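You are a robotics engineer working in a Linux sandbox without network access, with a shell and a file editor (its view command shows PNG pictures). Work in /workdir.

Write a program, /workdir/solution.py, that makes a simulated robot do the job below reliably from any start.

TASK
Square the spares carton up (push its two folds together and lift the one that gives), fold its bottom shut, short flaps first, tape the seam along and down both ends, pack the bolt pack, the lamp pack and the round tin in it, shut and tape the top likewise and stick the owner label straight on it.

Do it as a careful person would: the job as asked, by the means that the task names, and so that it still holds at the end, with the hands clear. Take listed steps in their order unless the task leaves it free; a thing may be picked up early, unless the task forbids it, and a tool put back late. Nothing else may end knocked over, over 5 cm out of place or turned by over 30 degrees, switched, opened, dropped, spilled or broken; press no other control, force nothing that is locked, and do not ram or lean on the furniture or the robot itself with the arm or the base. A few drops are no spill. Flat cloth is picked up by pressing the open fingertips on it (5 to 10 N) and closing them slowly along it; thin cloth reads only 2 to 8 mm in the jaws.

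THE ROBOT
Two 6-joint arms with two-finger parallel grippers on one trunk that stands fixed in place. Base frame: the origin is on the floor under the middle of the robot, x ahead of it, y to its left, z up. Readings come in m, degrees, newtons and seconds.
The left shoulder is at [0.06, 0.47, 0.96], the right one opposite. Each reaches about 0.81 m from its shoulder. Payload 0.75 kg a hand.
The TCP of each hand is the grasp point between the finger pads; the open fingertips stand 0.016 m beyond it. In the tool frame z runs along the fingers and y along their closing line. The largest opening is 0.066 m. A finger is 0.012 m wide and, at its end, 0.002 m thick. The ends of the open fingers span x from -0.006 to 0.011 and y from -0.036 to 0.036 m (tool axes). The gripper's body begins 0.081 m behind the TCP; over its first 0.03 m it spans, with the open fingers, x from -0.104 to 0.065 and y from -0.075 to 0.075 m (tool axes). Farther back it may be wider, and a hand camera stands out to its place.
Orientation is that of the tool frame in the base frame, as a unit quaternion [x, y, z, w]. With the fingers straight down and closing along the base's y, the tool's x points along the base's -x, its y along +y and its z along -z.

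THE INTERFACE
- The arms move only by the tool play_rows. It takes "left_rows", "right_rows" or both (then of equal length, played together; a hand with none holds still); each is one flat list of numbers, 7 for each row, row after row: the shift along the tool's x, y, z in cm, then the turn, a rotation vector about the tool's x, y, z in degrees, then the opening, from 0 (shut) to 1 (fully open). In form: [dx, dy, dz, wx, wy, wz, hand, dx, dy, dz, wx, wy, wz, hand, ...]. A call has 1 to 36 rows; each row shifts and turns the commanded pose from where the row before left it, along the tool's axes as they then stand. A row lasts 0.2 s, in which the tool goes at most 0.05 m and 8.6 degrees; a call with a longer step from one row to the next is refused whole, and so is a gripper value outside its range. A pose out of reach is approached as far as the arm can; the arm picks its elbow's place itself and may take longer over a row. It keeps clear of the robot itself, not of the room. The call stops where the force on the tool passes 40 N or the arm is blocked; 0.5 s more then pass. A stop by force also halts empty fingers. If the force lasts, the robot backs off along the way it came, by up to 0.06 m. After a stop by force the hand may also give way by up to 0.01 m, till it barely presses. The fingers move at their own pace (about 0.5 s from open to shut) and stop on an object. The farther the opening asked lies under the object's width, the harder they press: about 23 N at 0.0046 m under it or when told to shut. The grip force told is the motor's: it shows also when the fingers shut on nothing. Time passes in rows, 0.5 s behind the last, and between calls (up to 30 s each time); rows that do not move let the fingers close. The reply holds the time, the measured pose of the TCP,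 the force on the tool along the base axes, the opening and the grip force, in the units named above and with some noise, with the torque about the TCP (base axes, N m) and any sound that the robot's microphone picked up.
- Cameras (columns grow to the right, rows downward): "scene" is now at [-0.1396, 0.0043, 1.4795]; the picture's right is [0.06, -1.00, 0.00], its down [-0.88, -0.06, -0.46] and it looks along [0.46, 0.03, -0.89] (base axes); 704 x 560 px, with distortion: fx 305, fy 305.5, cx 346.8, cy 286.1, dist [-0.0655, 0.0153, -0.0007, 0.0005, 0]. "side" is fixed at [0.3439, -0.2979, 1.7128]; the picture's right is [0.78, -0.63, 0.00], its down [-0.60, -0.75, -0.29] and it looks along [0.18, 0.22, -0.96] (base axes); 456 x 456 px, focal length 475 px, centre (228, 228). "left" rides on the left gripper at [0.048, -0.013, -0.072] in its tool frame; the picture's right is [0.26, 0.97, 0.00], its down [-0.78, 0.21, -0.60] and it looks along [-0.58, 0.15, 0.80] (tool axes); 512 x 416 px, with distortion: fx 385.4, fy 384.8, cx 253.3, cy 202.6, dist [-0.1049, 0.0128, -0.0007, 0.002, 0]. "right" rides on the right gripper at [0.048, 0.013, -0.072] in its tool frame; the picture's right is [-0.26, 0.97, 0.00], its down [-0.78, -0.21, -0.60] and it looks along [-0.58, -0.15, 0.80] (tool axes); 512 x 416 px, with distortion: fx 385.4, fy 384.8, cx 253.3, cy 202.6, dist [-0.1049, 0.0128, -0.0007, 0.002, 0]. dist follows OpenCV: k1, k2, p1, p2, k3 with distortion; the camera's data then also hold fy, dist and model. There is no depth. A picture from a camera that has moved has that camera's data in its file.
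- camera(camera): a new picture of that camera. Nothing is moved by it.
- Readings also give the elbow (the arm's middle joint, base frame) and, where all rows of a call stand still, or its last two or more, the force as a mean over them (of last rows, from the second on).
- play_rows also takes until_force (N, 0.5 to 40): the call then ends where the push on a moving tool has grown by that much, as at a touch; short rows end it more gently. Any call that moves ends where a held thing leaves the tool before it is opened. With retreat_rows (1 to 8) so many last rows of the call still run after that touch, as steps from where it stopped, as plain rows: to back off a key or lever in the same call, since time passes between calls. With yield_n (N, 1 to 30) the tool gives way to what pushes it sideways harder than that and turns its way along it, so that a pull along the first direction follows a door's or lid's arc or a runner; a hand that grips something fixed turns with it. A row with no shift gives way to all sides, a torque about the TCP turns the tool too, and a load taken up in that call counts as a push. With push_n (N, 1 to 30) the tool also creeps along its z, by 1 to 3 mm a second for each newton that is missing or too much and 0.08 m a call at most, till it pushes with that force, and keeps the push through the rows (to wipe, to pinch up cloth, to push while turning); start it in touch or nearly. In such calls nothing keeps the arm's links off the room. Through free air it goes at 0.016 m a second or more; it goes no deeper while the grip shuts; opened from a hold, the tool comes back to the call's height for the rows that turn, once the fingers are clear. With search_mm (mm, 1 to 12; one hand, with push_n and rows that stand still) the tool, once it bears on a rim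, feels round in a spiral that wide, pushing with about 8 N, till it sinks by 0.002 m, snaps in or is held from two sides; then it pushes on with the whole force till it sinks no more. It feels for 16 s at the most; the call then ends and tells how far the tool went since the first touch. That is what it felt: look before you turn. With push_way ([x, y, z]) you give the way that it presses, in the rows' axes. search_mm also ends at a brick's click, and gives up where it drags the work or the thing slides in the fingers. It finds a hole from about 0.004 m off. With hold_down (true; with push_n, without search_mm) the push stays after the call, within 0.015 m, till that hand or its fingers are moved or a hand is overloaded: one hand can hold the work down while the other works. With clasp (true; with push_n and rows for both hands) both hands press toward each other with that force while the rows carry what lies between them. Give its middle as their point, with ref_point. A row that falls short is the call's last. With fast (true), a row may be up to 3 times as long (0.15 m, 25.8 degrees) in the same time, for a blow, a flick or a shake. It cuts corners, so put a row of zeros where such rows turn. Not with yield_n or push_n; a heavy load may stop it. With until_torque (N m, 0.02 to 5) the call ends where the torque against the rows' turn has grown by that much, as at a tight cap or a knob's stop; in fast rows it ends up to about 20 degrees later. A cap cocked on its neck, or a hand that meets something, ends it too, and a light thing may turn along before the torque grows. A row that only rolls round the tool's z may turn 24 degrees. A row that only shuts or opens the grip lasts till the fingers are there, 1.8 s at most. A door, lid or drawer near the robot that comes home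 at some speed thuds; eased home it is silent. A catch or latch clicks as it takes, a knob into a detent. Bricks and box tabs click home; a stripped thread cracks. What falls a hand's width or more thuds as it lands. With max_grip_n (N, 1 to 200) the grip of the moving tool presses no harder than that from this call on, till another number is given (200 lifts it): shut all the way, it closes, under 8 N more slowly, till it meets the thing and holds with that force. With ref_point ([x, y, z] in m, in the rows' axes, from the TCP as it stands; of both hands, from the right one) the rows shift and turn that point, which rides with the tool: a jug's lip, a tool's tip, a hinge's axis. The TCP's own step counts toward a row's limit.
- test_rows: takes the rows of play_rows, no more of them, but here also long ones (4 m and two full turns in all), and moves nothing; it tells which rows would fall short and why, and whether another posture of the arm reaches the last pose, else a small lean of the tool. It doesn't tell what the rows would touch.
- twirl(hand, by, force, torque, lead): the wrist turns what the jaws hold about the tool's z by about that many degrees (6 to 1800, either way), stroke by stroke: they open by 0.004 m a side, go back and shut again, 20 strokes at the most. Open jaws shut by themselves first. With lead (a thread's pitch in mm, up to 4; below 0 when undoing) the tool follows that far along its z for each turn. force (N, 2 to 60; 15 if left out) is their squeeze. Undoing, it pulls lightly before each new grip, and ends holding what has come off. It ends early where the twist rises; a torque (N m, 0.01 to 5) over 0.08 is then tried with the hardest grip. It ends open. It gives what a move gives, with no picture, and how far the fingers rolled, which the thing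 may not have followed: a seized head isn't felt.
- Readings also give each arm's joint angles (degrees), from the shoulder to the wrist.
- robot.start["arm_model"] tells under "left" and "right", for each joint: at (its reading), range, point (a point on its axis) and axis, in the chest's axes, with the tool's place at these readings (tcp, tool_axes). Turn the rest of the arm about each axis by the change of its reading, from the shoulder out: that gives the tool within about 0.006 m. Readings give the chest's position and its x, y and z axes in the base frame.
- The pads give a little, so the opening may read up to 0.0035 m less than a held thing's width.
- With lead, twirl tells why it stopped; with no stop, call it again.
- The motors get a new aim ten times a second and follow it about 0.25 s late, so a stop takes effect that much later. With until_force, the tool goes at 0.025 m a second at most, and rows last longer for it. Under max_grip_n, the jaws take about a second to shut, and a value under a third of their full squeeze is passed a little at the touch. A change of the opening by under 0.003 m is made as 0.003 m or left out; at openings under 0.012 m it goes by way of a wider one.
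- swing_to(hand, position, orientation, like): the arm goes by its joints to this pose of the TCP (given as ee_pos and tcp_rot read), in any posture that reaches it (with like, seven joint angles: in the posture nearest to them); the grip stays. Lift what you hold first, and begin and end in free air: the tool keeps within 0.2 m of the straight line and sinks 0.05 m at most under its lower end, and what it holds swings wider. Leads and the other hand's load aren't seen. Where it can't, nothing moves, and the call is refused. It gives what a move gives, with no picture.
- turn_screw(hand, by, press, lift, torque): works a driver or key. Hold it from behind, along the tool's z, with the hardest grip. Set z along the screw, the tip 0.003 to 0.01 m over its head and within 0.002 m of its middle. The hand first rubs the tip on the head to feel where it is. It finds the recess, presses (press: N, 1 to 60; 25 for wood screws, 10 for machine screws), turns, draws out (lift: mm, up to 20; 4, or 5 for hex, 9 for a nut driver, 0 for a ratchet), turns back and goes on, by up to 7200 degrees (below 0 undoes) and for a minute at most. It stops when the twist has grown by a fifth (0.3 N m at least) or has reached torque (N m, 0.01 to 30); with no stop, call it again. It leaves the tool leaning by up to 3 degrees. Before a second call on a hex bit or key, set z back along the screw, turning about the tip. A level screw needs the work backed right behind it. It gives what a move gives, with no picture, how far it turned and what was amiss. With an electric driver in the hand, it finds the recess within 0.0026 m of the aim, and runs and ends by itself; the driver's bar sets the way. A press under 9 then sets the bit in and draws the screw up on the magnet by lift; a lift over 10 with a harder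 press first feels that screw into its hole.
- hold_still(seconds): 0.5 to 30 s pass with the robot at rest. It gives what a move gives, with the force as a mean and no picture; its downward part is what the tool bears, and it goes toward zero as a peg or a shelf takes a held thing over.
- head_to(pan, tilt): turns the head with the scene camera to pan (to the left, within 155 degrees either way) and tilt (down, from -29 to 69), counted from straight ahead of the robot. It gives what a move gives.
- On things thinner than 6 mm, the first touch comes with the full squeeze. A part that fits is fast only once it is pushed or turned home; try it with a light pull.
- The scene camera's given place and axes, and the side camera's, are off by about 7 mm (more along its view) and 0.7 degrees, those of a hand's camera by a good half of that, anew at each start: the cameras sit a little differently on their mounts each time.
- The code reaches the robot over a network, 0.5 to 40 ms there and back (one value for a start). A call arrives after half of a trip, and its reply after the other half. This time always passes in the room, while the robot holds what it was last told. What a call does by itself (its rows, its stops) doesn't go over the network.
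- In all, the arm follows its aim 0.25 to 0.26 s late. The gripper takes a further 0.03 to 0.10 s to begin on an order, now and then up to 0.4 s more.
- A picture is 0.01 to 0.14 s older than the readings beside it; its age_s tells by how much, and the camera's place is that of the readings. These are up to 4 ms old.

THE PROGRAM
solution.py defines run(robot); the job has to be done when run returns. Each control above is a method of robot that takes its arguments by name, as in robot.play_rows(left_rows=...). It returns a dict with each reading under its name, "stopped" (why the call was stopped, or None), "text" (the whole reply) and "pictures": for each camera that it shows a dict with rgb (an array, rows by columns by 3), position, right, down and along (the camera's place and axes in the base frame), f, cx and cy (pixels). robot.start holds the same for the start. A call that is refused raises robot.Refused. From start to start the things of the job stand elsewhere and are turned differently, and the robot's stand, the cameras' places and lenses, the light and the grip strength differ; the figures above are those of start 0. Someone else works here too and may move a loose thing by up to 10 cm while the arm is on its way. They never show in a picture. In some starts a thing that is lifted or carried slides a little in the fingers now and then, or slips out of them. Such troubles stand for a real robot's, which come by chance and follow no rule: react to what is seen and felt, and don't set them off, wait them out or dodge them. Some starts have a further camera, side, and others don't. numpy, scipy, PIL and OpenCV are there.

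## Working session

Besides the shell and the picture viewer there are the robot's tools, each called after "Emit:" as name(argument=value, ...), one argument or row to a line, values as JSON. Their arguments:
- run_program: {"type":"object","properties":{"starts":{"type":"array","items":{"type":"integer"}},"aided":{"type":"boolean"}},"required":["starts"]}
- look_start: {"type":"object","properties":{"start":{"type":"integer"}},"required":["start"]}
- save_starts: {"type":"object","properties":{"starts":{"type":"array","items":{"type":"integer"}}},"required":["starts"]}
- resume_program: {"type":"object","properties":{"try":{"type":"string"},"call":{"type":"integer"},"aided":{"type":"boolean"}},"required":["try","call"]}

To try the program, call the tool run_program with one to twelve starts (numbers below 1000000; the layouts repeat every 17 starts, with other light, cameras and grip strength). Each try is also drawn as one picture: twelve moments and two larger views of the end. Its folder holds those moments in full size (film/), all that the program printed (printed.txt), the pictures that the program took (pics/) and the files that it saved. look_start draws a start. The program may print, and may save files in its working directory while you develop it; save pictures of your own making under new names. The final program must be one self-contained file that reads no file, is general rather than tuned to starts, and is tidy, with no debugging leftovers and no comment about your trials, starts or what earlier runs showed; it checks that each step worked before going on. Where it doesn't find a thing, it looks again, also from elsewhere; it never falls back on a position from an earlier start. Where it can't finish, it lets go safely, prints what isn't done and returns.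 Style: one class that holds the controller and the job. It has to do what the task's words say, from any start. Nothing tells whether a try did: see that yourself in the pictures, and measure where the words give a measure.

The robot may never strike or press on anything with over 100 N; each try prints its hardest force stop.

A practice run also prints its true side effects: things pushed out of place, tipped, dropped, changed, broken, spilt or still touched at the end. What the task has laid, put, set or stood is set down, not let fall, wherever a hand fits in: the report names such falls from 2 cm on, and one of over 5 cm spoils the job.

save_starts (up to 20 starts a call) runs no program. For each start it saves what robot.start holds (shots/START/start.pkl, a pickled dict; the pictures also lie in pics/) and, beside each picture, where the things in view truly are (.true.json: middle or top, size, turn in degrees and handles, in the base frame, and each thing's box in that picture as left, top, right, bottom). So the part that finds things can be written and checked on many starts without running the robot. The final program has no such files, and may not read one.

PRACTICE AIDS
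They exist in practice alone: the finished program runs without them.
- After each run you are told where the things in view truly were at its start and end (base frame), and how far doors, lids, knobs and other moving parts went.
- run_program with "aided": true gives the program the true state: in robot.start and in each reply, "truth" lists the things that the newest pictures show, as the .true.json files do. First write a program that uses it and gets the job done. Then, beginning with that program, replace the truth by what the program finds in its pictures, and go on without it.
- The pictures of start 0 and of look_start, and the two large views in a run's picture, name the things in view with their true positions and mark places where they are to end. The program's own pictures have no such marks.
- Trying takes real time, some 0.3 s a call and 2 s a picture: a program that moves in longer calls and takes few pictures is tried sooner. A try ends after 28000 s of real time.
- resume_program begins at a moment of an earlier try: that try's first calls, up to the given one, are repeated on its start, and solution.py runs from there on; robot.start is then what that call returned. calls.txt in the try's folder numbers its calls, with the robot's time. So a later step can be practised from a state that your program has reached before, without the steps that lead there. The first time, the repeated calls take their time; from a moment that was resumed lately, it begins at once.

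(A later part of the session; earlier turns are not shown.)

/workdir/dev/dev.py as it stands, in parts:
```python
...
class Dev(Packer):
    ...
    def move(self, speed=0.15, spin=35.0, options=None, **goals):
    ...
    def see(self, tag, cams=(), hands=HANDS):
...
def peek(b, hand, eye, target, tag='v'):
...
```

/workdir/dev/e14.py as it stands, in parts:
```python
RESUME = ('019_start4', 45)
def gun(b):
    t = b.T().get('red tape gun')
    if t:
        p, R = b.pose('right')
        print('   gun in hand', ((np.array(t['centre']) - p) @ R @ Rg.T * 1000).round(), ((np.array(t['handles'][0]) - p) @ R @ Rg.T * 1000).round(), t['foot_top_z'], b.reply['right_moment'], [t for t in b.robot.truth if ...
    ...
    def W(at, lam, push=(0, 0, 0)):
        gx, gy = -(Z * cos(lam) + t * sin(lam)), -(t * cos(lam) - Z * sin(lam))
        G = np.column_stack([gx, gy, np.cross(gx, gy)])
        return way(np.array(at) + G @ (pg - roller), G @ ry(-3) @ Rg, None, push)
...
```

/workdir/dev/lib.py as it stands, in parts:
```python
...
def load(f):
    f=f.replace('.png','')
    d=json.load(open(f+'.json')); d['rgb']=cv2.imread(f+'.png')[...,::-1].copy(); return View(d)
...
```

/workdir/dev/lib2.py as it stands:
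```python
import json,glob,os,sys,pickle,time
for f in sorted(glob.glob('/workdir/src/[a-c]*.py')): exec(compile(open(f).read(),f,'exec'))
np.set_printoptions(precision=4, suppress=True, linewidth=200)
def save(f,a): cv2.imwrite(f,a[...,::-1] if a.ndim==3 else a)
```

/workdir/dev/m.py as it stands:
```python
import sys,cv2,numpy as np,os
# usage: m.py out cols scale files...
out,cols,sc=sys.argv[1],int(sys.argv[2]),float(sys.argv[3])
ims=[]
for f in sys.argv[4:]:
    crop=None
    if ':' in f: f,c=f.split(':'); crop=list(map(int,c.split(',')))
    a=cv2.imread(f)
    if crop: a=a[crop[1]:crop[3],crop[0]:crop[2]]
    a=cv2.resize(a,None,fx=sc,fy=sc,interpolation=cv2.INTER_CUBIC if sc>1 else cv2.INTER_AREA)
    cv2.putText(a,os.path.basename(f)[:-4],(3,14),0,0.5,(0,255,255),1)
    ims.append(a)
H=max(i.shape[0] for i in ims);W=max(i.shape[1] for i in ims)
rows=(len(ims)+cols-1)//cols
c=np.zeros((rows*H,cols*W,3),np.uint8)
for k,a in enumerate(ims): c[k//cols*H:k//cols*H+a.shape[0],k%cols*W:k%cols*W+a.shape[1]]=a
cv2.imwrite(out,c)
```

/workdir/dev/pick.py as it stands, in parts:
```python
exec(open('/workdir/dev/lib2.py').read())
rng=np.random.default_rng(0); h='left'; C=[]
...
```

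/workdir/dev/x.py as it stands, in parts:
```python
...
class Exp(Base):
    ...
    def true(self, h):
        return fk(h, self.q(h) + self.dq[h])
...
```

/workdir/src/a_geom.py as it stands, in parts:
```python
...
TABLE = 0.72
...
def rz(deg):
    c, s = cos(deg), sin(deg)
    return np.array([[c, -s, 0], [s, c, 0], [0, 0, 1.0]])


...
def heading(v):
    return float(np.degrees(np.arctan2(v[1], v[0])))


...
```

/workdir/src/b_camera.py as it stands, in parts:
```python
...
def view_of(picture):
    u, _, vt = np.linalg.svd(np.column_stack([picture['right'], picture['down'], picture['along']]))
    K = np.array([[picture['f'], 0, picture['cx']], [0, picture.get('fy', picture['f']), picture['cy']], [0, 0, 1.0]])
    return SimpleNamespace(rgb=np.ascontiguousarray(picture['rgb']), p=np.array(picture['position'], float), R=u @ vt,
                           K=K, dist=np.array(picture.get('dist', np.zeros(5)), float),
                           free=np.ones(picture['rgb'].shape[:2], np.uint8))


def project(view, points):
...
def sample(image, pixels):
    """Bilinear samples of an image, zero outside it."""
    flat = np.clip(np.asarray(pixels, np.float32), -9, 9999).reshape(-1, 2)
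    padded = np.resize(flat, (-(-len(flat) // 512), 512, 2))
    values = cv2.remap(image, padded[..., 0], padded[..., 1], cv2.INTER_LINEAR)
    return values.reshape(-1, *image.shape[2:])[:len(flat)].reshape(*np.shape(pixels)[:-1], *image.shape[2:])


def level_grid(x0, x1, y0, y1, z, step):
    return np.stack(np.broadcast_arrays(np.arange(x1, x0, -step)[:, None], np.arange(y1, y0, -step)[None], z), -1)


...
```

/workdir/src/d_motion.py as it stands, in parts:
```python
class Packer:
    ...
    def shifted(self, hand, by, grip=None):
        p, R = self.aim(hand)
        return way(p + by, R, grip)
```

Emit:
resume_program(
  try="019_start4",
  call=45,
  aided=true,
)

```text
start 4: the program ran to its end; ended at 85 s after 30 calls; force stops 0; side effects: spares carton left is still touched; spares tape gun is still touched; picture: runs/020_start4/film.png
truly, at the start (base frame, m): spares carton middle [0.472, 0.027, 0.722], turned -96.0 degrees; bolt pack middle [0.464, 0.27, 0.737], turned -111.0 degrees; spares carton inside top [0.428, 0.032, 0.808], turned -96.0 degrees; lamp pack middle [0.375, -0.337, 0.74], turned -84.0 degrees; round tin middle [0.466, 0.425, 0.735], turned -114.0 degrees; owner label middle [0.61, 0.249, 0.795], turned -96.0 degrees; spares carton left bottom flap middle [0.387, 0.072, 0.729], turned to 0.0 degrees (shut 90.0, open 0.0); spares carton left wall middle [0.476, 0.062, 0.729], turned to 2.0 degrees (shut 90.0, open 0.0); spares carton front bottom flap middle [0.379, 0.037, 0.722], turned to 0.0 degrees (shut 90.0, open 0.0); label feeder middle [0.635, 0.247, 0.757], turned -96.0 degrees; spares carton back bottom flap middle [0.361, -0.132, 0.732], turned to 0.0 degrees (shut 90.0, open 0.0);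 spares carton right bottom flap middle [0.361, -0.167, 0.725], turned to -0.0 degrees (shut 90.0, open 0.0); spares carton left top flap middle [0.565, 0.052, 0.729], turned to 0.0 degrees (shut 90.0, open 0.0); spares carton back wall middle [0.454, -0.142, 0.732], turned to 178.0 degrees (shut 90.0, open 0.0); spares carton front top flap middle [0.566, 0.017, 0.722], turned to 0.0 degrees (shut 90.0, open 0.0); spares carton back top flap middle [0.547, -0.152, 0.732], turned to 0.0 degrees (shut 90.0, open 0.0)
truly, at the end (base frame, m): spares carton middle [0.473, 0.027, 0.722], turned -96.0 degrees; bolt pack middle [0.464, 0.27, 0.737], turned -111.0 degrees; spares carton inside top [0.428, 0.032, 0.808], turned -96.0 degrees; lamp pack middle [0.375, -0.337, 0.74], turned -84.0 degrees; round tin middle [0.466, 0.425, 0.735], turned -114.0 degrees; owner label middle [0.61, 0.249, 0.795], turned -96.0 degrees; spares carton left wall middle [0.476, 0.062, 0.728], turned to 2.0 degrees (shut 90.0, open 0.0); red tape gun middle [0.485, -0.073, 0.89], turned -179.0 degrees; spares carton left bottom flap middle [0.387, 0.071, 0.728], turned to 0.0 degrees (shut 90.0, open 0.0); spares carton left top flap middle [0.566, 0.052, 0.728], turned to 0.0 degrees (shut 90.0, open 0.0); spares carton front bottom flap middle [0.379, 0.037, 0.722], turned to 0.0 degrees (shut 90.0, open 0.0); spares carton front top flap middle [0.566, 0.017, 0.722], turned to 0.0 degrees (shut 90.0, open 0.0); spares carton back wall middle [0.454, -0.142, 0.732], turned to 178.0 degrees (shut 90.0, open 0.0); spares carton back top flap middle [0.548, -0.152, 0.731], turned to 0.4 degrees (shut 90.0, open 0.0); label feeder middle [0.635, 0.247, 0.757], turned -96.0 degrees; spares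 carton back bottom flap middle [0.361, -0.132, 0.732], turned to 0.0 degrees (shut 90.0, open 0.0)
truly, parts that move: spares carton left bottom flap turns from 90 (shut) to 0 (open) degrees: 0 at the start, 0 to 0 on the way, 0 at the end; spares carton left wall turns from 90 (shut) to 0 (open) degrees: 2 at the start, 2 to 2 on the way, 2 at the end; spares carton front bottom flap turns from 90 (shut) to 0 (open) degrees: 0 at the start, 0 to 0 on the way, 0 at the end; spares carton back bottom flap turns from 90 (shut) to 0 (open) degrees: 0 at the start, 0 to 0 on the way, 0 at the end; spares carton right bottom flap turns from 90 (shut) to 0 (open) degrees: -0 at the start, -0 to -0 on the way, -0 at the end; spares carton left top flap turns from 90 (shut) to 0 (open) degrees: 0 at the start, 0 to 0 on the way, 0 at the end; spares carton back wall turns from 90 (shut) to 0 (open) degrees: 178 at the start, 178 to 178 on the way, 178 at the end; spares carton front top flap turns from 90 (shut) to 0 (open) degrees: 0 at the start, 0 to 0 on the way, 0 at the end
F[0 -1 -1]w22 | C[472 27 722] y-96.0 t0 bw178 lw2
   gun in hand [45. 15. -2.] [-48.  -3.   3.] [0.832, 1.161] [-0.11, 0.17, 0.06] []
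#52 above L[470 89 755]e[0 0 2]F[-7 5 2]w66 R[488 -72 940]e[1 0 1]F[-6 -4 -2]w22 | C[472 27 722] y-96.0 t0 bw178 lw2
   gun in hand [45. 16. -2.] [-48.  -2.   3.] [0.745, 1.073] [0.01, 0.29, -0.13] []
#53 down L[470 91 743]e[0 2 -1]F[-3 3 22]w66 R[484 -72 923]e[-3 0 -3]F[-1 0 8]w22 | C[472 27 722] y-96.0 t0 bw178 lw2
   gun in hand [45. 16. -2.] [-48.  -3.   3.] [0.728, 1.056] [-0.03, -0.33, -0.05] []
#54 x0.53 R[467 -75 923]e[0 -3 -3]F[7 4 -1]w22 | C[472 27 722] y-96.0 t0 bw178 lw2
   gun in hand [45. 17. -2.] [-48.  -3.   3.] [0.728, 1.056] [0.1, -0.22, 0.1] []
#55 x0.5 R[436 -73 923]e[-1 -1 -3]F[6 4 0]w22 | C[472 27 722] y-96.0 t0 bw178 lw2
   gun in hand [45. 16. -2.] [-48.  -3.   3.] [0.728, 1.056] [0.14, -0.25, 0.07] []
#56 x0.46 R[396 -74 924]e[0 -2 -2]F[6 4 -2]w22 | C[472 27 722] y-96.0 t0 bw178 lw2
   gun in hand [46. 16. -2.] [-47.  -3.   3.] [0.728, 1.056] [0.19, -0.19, 0.1] []
#57 x0.42 R[357 -74 923]e[0 -2 -2]F[6 4 -1]w22 | C[472 27 722] y-96.0 t0 bw178 lw2
   gun in hand [46. 16. -3.] [-47.  -3.   3.] [0.728, 1.056] [0.18, -0.24, 0.09] []
#59 rolled L[470 91 743]e[0 2 -1]F[-3 4 21]w66 R[357 -74 923]e[0 -2 -2]F[6 4 -1]w22 | C[472 27 722] y-96.0 t0 bw178 lw2
#62 lifted R[326 -72 956]e[-1 0 1]F[6 5 -8]w22 | C[472 27 722] y-96.0 t0 bw178 lw2
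   gun in hand [46. 15. -2.] [-48.  -4.   3.] [0.761, 1.088] [0.1, 0.18, 0.02] []
#64 lam10 R[392 -72 967]e[0 0 1]F[-6 -5 -4]w22 | C[472 27 722] y-96.0 t0 bw178 lw2
   gun in hand [46. 17. -2.] [-47.  -3.   3.] [0.762, 1.088] [0.01, 0.12, 0.03] []
#66 lam0 R[425 -71 963]e[0 1 0]F[-7 -3 -4]w22 | C[472 27 722] y-96.0 t0 bw178 lw2
   gun in hand [46. 17. -2.] [-47.  -2.   3.] [0.762, 1.071] [0.05, 0.05, -0.11] []
#68 lam-10 R[457 -71 954]e[0 1 0]F[-9 -5 -4]w22 | C[473 27 722] y-96.0 t0 bw178 lw2
   gun in hand [47. 18. -2.] [-46.  -2.   3.] [0.744, 1.067] [0.09, -0.02, -0.09] []
#70 lam-20 R[486 -72 939]e[-1 0 0]F[-10 -6 -3]w22 | C[473 27 722] y-96.0 t0 bw178 lw2
   gun in hand [46. 17. -2.] [-47.  -2.   3.] [0.724, 1.055] [0.08, -0.12, -0.03] []
#72 lam-30 R[514 -72 920]e[0 0 -1]F[-13 -6 -3]w22 | C[473 27 722] y-96.0 t0 bw178 lw2
   gun in hand [46. 18. -2.] [-47.  -1.   3.] [0.707, 1.035] [0.08, -0.17, -0.05] []
#75 pulled R[494 -72 939]e[0 0 -1]F[14 7 -7]w22 | C[473 27 722] y-96.0 t0 bw178 lw2
   gun in hand [47. 17. -1.] [-47.  -1.   3.] [0.725, 1.054] [-0.18, -0.01, 0.06] []
```

```bash
cd /workdir && ls runs/020_start4/pics/*.png; python3 dev/m.py v/b.png 3 2.2 $(for f in $(ls runs/020_start4/pics/*_scene.png | tail -3); do echo $f:290,200,500,400; done)
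```

```text
runs/020_start4/pics/055_right.png
runs/020_start4/pics/057_scene.png
runs/020_start4/pics/063_scene.png
runs/020_start4/pics/070_scene.png
runs/020_start4/pics/071_left.png
runs/020_start4/pics/073_scene.png
runs/020_start4/pics/074_left.png
runs/020_start4/pics/076_left.png
runs/020_start4/pics/078_left.png
runs/020_start4/pics/081_left.png
runs/020_start4/pics/083_left.png
runs/020_start4/pics/085_left.png
runs/020_start4/pics/087_scene.png
runs/020_start4/pics/088_left.png
```

View /workdir/v/b.png

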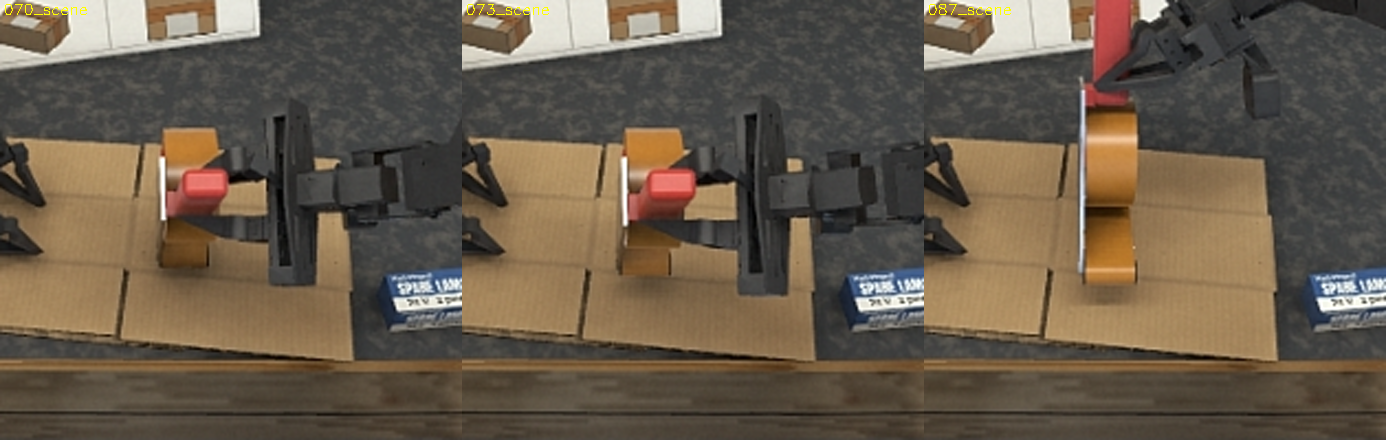

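```bash
cd /workdir && python3 dev/m.py v/b.png 3 0.9 runs/020_start4/pics/{071,074,081,083,085,088}_left.png
```

```text
(no output)
```

View /workdir/v/b.png

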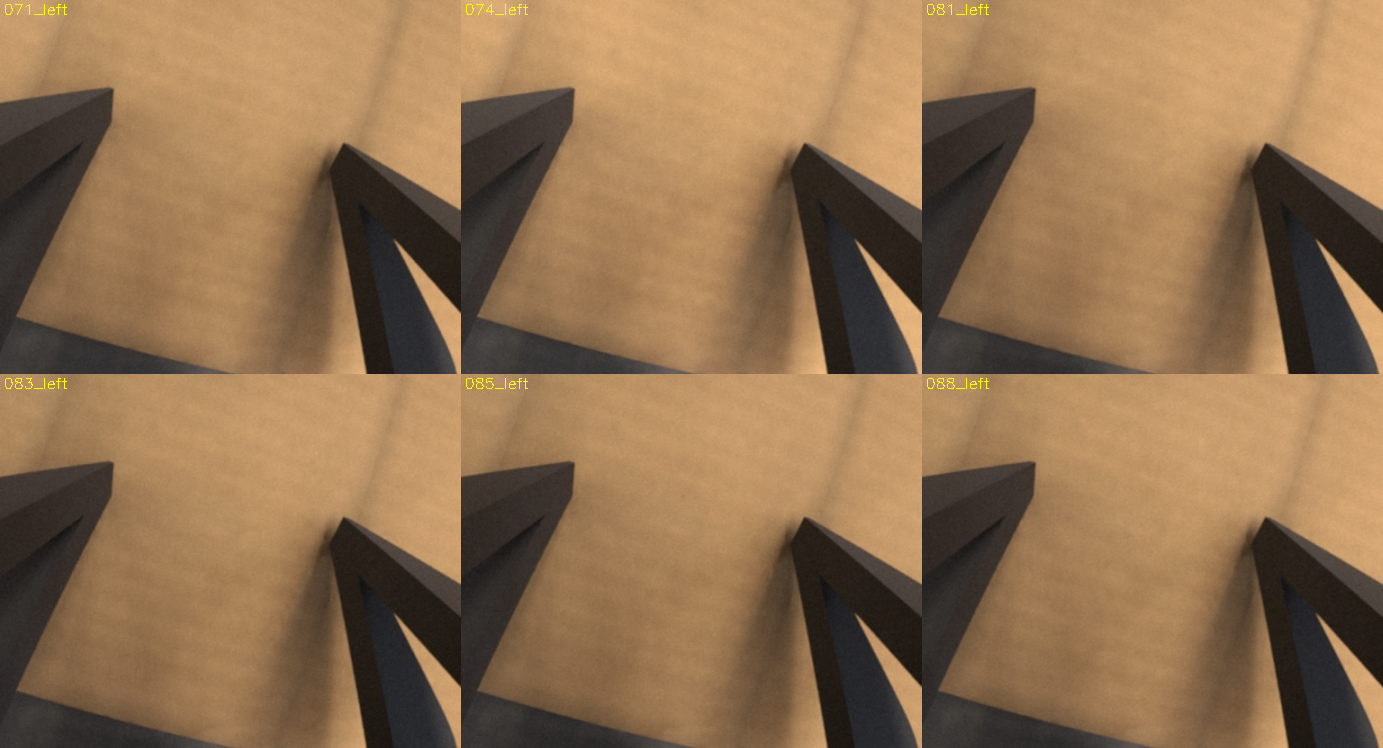

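```bash
cd /workdir && python3 - <<'EOF'
s=open('dev/e14.py').read()
s=s[:s.index("    RL = ")].replace("('019_start4', 45)","('020_start4', 62)")
s+='''    b.move(right=W([0.39, -0.13, 0.776], 30), speed=0.04); b.see('aside', ['scene', 'side'], ['right']); gun(b)
    b.move(left=b.shifted('left', [0, 0.03, 0.12]))
    peek(b, 'left', [0.47, 0.12, 0.90], [0.46, -0.09, 0.75])
    b.move(right=W([0.39, -0.2, 0.85], 30), speed=0.06); b.see('aside', ['scene', 'left'], ['right']); gun(b)
'''
open('dev/e15.py','w').write(s)
EOF
./mk dev/e15.py
```

```text
(no output)
```

Emit:
resume_program(
  try="020_start4",
  call=62,
  aided=true,
)

```text
start 4: the program ran to its end; ended at 84 s after 9 calls; force stops 0; side effects: spares tape gun is still touched; picture: runs/021_start4/film.png
truly, at the start (base frame, m): spares carton middle [0.472, 0.027, 0.722], turned -96.0 degrees; bolt pack middle [0.464, 0.27, 0.737], turned -111.0 degrees; spares carton inside top [0.428, 0.032, 0.808], turned -96.0 degrees; lamp pack middle [0.375, -0.337, 0.74], turned -84.0 degrees; round tin middle [0.466, 0.425, 0.735], turned -114.0 degrees; owner label middle [0.61, 0.249, 0.795], turned -96.0 degrees; spares carton left bottom flap middle [0.387, 0.072, 0.729], turned to 0.0 degrees (shut 90.0, open 0.0); spares carton left wall middle [0.476, 0.062, 0.729], turned to 2.0 degrees (shut 90.0, open 0.0); spares carton front bottom flap middle [0.379, 0.037, 0.722], turned to 0.0 degrees (shut 90.0, open 0.0); label feeder middle [0.635, 0.247, 0.757], turned -96.0 degrees; spares carton back bottom flap middle [0.361, -0.132, 0.732], turned to 0.0 degrees (shut 90.0, open 0.0); spares carton right bottom flap middle [0.361, -0.167, 0.725], turned to -0.0 degrees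 (shut 90.0, open 0.0); spares carton left top flap middle [0.565, 0.052, 0.729], turned to 0.0 degrees (shut 90.0, open 0.0); spares carton back wall middle [0.454, -0.142, 0.732], turned to 178.0 degrees (shut 90.0, open 0.0); spares carton front top flap middle [0.566, 0.017, 0.722], turned to 0.0 degrees (shut 90.0, open 0.0); spares carton back top flap middle [0.547, -0.152, 0.732], turned to 0.0 degrees (shut 90.0, open 0.0)
truly, at the end (base frame, m): spares carton middle [0.468, 0.031, 0.722], turned -95.0 degrees; bolt pack middle [0.464, 0.27, 0.737], turned -111.0 degrees; spares carton inside top [0.423, 0.035, 0.808], turned -95.0 degrees; lamp pack middle [0.375, -0.337, 0.74], turned -84.0 degrees; round tin middle [0.466, 0.425, 0.735], turned -114.0 degrees; owner label middle [0.61, 0.249, 0.795], turned -96.0 degrees; red tape gun middle [0.364, -0.202, 1.0], turned 0.0 degrees; spares carton left wall middle [0.471, 0.066, 0.729], turned to 2.0 degrees (shut 90.0, open 0.0); spares carton left top flap middle [0.56, 0.059, 0.729], turned to 0.0 degrees (shut 90.0, open 0.0); spares carton left bottom flap middle [0.381, 0.074, 0.729], turned to 0.0 degrees (shut 90.0, open 0.0); spares carton front top flap middle [0.561, 0.024, 0.722], turned to 0.0 degrees (shut 90.0, open 0.0); spares carton front bottom flap middle [0.374, 0.039, 0.722], turned to 0.0 degrees (shut 90.0, open 0.0); spares carton back wall middle [0.454, -0.138, 0.732], turned to 178.0 degrees (shut 90.0, open 0.0); spares carton back top flap middle [0.547, -0.146, 0.731], turned to 0.4 degrees (shut 90.0, open 0.0); spares carton back bottom flap middle [0.36, -0.13, 0.732], turned to 0.0 degrees (shut 90.0, open 0.0); spares carton right bottom flap middle [0.361, -0.165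, 0.725], turned to -0.0 degrees (shut 90.0, open 0.0)
truly, parts that move: spares carton left bottom flap turns from 90 (shut) to 0 (open) degrees: 0 at the start, 0 to 0 on the way, 0 at the end; spares carton left wall turns from 90 (shut) to 0 (open) degrees: 2 at the start, 2 to 2 on the way, 2 at the end; spares carton front bottom flap turns from 90 (shut) to 0 (open) degrees: 0 at the start, 0 to 0 on the way, 0 at the end; spares carton back bottom flap turns from 90 (shut) to 0 (open) degrees: 0 at the start, 0 to 0 on the way, 0 at the end; spares carton right bottom flap turns from 90 (shut) to 0 (open) degrees: -0 at the start, -0 to -0 on the way, -0 at the end; spares carton left top flap turns from 90 (shut) to 0 (open) degrees: 0 at the start, 0 to 0 on the way, 0 at the end; spares carton back wall turns from 90 (shut) to 0 (open) degrees: 178 at the start, 178 to 178 on the way, 178 at the end; spares carton front top flap turns from 90 (shut) to 0 (open) degrees: 0 at the start, 0 to 0 on the way, 0 at the end
#65 aside R[326 -132 955]e[-1 0 0]F[5 6 -8]w22 | C[472 27 722] y-96.0 t0 bw178 lw2
   gun in hand [46. 15. -2.] [-47.  -4.   2.] [0.759, 1.087] [-0.1, 0.23, -0.2] []
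#68 v L[471 50 850]e[1 3 0]F[3 0 2]w66 | C[468 31 722] y-95.0 t0 bw178 lw2
#71 aside R[327 -201 1031]e[0 1 1]F[2 1 -9]w22 | C[468 31 722] y-95.0 t0 bw178 lw2
   gun in hand [45. 16. -1.] [-48.  -2.   3.] [0.836, 1.163] [0.03, 0.25, -0.01] []
```

```bash
cd /workdir && d=runs/021_start4/pics; ls $d/*.png; python3 dev/m.py v/b.png 3 1 $(ls $d/*_left.png | tail -2) $(ls $d/*_scene.png | tail -1):200,100,600,500
```

```text
runs/021_start4/pics/077_left.png
runs/021_start4/pics/079_scene.png
runs/021_start4/pics/080_side.png
runs/021_start4/pics/083_left.png
runs/021_start4/pics/086_scene.png
runs/021_start4/pics/087_left.png
```

View /workdir/v/b.png

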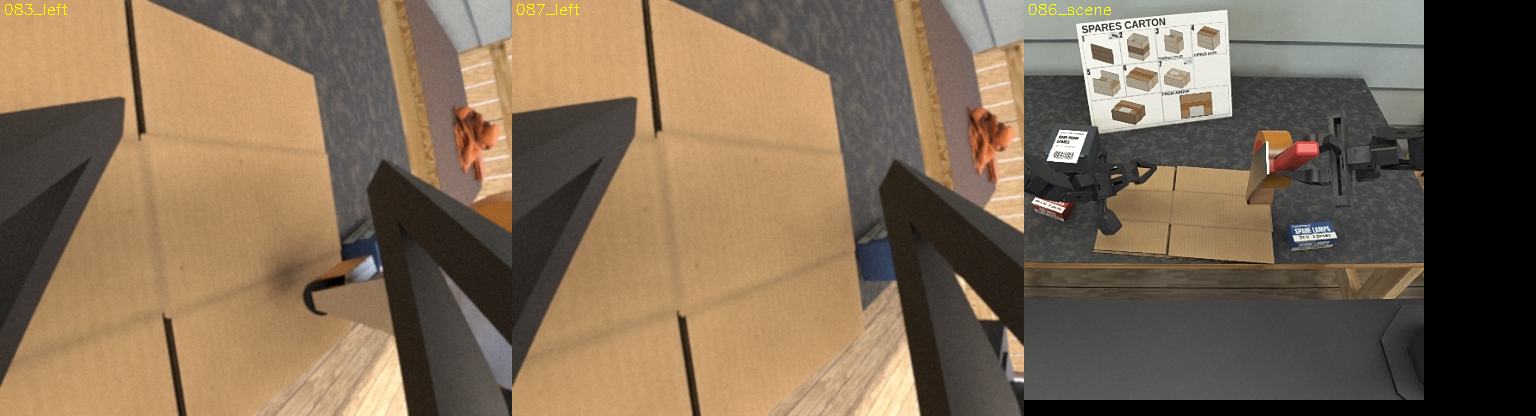

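```bash
cd /workdir
cat > dev/maps.py <<'EOF'
exec(open('/workdir/dev/lib2.py').read())
def things(s):
    T={}
    for f in glob.glob(f'/workdir/shots/{s}/pics/*.true.json'):
        for t in json.load(open(f))['things']: T[t['name']]=t
    return T
if __name__=='__main__':
    ims=[]
    for s in range(17):
        T=things(s); st=pickle.load(open(f'shots/{s}/start.pkl','rb'))
        v=view_of(st['pictures']['scene'])
        g=level_grid(0.15,0.85,-0.56,0.56,TABLE,0.003)
        im=(sample(v.rgb,project(v,g))*0.7).astype(np.uint8)
        def poly(c,yaw,xs,ys,col):
            P=np.array([[xs[0],ys[0],0],[xs[1],ys[0],0],[xs[1],ys[1],0],[xs[0],ys[1],0]])@rz(yaw).T+c
            cv2.polylines(im,[np.column_stack([(0.56-P[:,1])/.003,(0.85-P[:,0])/.003]).round().astype(np.int32)],True,col,1); return P
        C=T['spares carton']; c=np.array(C['centre']); Q=rz(C['yaw']+90)
        poly(c,C['yaw'],(-.12,.29),(-.137,.137),(255,255,0))
        out=f"{s:2} c{c[:2]} {C['yaw']+90:3.0f}"
        for n in ('label feeder','owner label','bolt pack','round tin','lamp pack','red tape gun'):
            if n in T:
                t=T[n]; a,b=t['size'][0]/2,t['size'][1]/2
                P=(poly(np.array(t['centre']),t['yaw'],(-a,a),(-b,b),(0,255,255))-c)@Q*1000
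                if n!='owner label': out+=f" | {n.split()[-1] if 'pack' not in n else n[:4]} x{P[:,0].min():4.0f}..{P[:,0].max():4.0f} gap{(P[:,1].min()-120 if P[0,1]>0 else -290-P[:,1].max()):4.0f}"
        print(out)
        cv2.putText(im,str(s),(3,15),0,0.6,(0,255,0),2); ims.append(im)
    ims+= [ims[0]*0]*3
    save('v/a.png',np.vstack([np.hstack(ims[i:i+4]) for i in range(0,20,4)]))
EOF
timeout 100 python3 dev/maps.py
```

```text
 0 c[0.477 0.029]   1 | feeder x   1.. 121 gap  48 | bolt x -63..  36 gap 203 | tin x-111.. -39 gap 114 | lamp x-136.. -76 gap   3
 1 c[0.445 0.05 ]   0 | feeder x   7.. 125 gap  35 | bolt x -53..  11 gap 168 | tin x-160.. -94 gap 102 | lamp x-138.. -86 gap  29
 2 c[0.495 0.05 ]   0 | feeder x   7.. 125 gap  35 | bolt x -11..  45 gap 190 | tin x-163.. -95 gap  44 | lamp x-161..-111 gap 103
 3 c[0.495 0.05 ]   0 | feeder x   7.. 125 gap  35 | bolt x-109.. -11 gap  59 | tin x-145.. -71 gap 248 | lamp x-177..-113 gap  64
 4 c[0.472 0.027]  -6 | feeder x  80.. 198 gap  56 | bolt x -69..   2 gap  73 | tin x -82.. -13 gap 241 | lamp x -91.. -26 gap  28
 5 c[0.495 0.05 ]   0 | feeder x   7.. 125 gap  35 | bolt x-173.. -89 gap  83 | tin x-135.. -65 gap 212 | lamp x-138.. -86 gap  29Traceback (most recent call last):
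  File "/workdir/dev/maps.py", line 17, in <module>
    C=T['spares carton']; c=np.array(C['centre']); Q=rz(C['yaw']+90)
      ~^^^^^^^^^^^^^^^^^
KeyError: 'spares carton'
```

View /workdir/v/a.png

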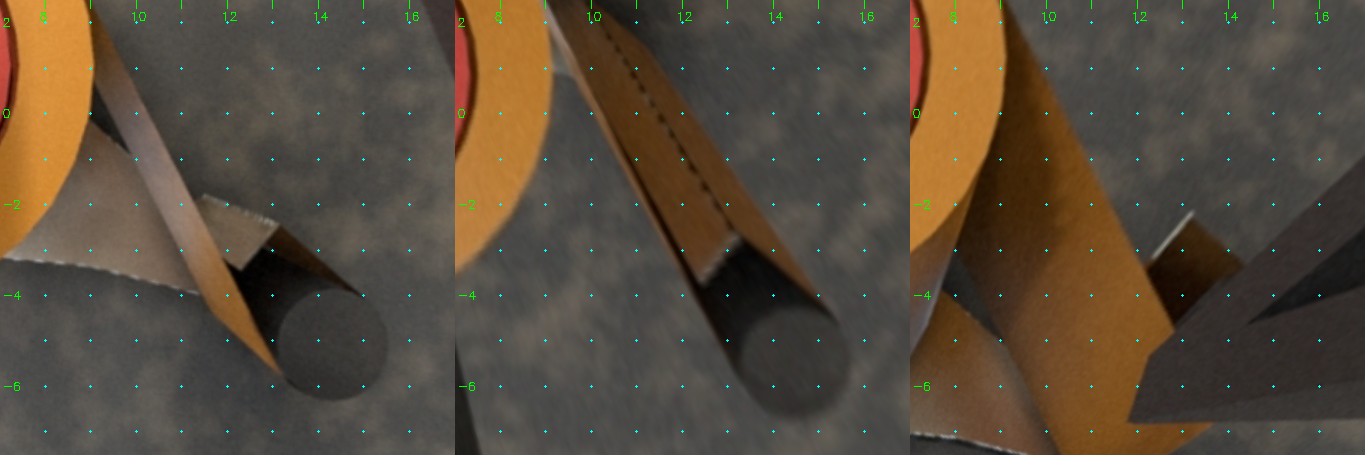

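```bash
cd /workdir && python3 - <<'EOF'
s=open('dev/maps.py').read()
s=s.replace("    return T\n","""    if 'spares carton' not in T:
        t=T['spares carton left wall']; yaw=heading(-np.array(t['axis']))
        T['spares carton']={'centre':np.array(t['pivot'])+rz(yaw)@[0,0.05,0],'yaw':yaw-90}
    return T
""")
open('dev/maps.py','w').write(s)
EOF
timeout 100 python3 dev/maps.py
```

```text
 0 c[0.477 0.029]   1 | feeder x   1.. 121 gap  48 | bolt x -63..  36 gap 203 | tin x-111.. -39 gap 114 | lamp x-136.. -76 gap   3
 1 c[0.445 0.05 ]   0 | feeder x   7.. 125 gap  35 | bolt x -53..  11 gap 168 | tin x-160.. -94 gap 102 | lamp x-138.. -86 gap  29
 2 c[0.495 0.05 ]   0 | feeder x   7.. 125 gap  35 | bolt x -11..  45 gap 190 | tin x-163.. -95 gap  44 | lamp x-161..-111 gap 103
 3 c[0.495 0.05 ]   0 | feeder x   7.. 125 gap  35 | bolt x-109.. -11 gap  59 | tin x-145.. -71 gap 248 | lamp x-177..-113 gap  64
 4 c[0.472 0.027]  -6 | feeder x  80.. 198 gap  56 | bolt x -69..   2 gap  73 | tin x -82.. -13 gap 241 | lamp x -91.. -26 gap  28
 5 c[0.495 0.05 ]   0 | feeder x   7.. 125 gap  35 | bolt x-173.. -89 gap  83 | tin x-135.. -65 gap 212 | lamp x-138.. -86 gap  29
 6 c[0.3735 0.0494]   9 | feeder x  91.. 228 gap  33 | bolt x -20..  64 gap  33 | tin x  35.. 101 gap 245 | lamp x-189..-114 gap  -3 | gun x-115.. 203 gap 107
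 7 c[0.428 0.036]  -3 | feeder x -29..  91 gap  54 | bolt x-191..-110 gap  48 | tin x-151.. -88 gap 181 | lamp x-133.. -87 gap  65
 8 c[ 0.406  -0.0042]  -5 | feeder x  13.. 151 gap  85 | bolt x-177.. -84 gap  87 | tin x-161.. -84 gap 230 | lamp x -92..  -0 gap  59
 9 c[0.495 0.05 ]   0 | feeder x   7.. 125 gap  35 | bolt x-176.. -90 gap 262 | tin x-108.. -34 gap  73 | lamp x-138.. -86 gap  29
10 c[0.411 0.059]   7 | feeder x 173.. 322 gap -18 | bolt x  57.. 156 gap  13 | tin x -56..  13 gap 122 | lamp x-115.. -67 gap  49
11 c[ 0.462 -0.009]  11 | feeder x  45.. 198 gap  73 | bolt x-111.. -13 gap 146 | tin x -37..  40 gap 280 | lamp x-250..-197 gap -20 | gun x-180.. 133 gap  34
12 c[0.46  0.045]  -3 | feeder x  37.. 161 gap  37 | bolt x  47.. 145 gap 196 | tin x -62..  16 gap 122 | lamp x -92..  -4 gap  18
13 c[0.391 0.079]  -1 | feeder x  75.. 203 gap   5 | bolt x-144.. -48 gap  19 | tin x -49..  26 gap 226 | lamp x-143.. -74 gap  61
14 c[0.495 0.05 ]   0 | feeder x   7.. 125 gap  35 | bolt x-128.. -72 gap  46 | tin x -58..  20 gap 220 | lamp x-138.. -86 gap  29
15 c[0.495 0.05 ]   0 | feeder x   7.. 125 gap  35 | bolt x-139.. -69 gap  32 | tin x-101.. -25 gap 235 | lamp x-138.. -86 gap  29
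16 c[0.495 0.05 ]   0 | feeder x   7.. 125 gap  35 | bolt x-143.. -45 gap  89 | tin x -72..   4 gap 201 | lamp x-138.. -86 gap  29
```

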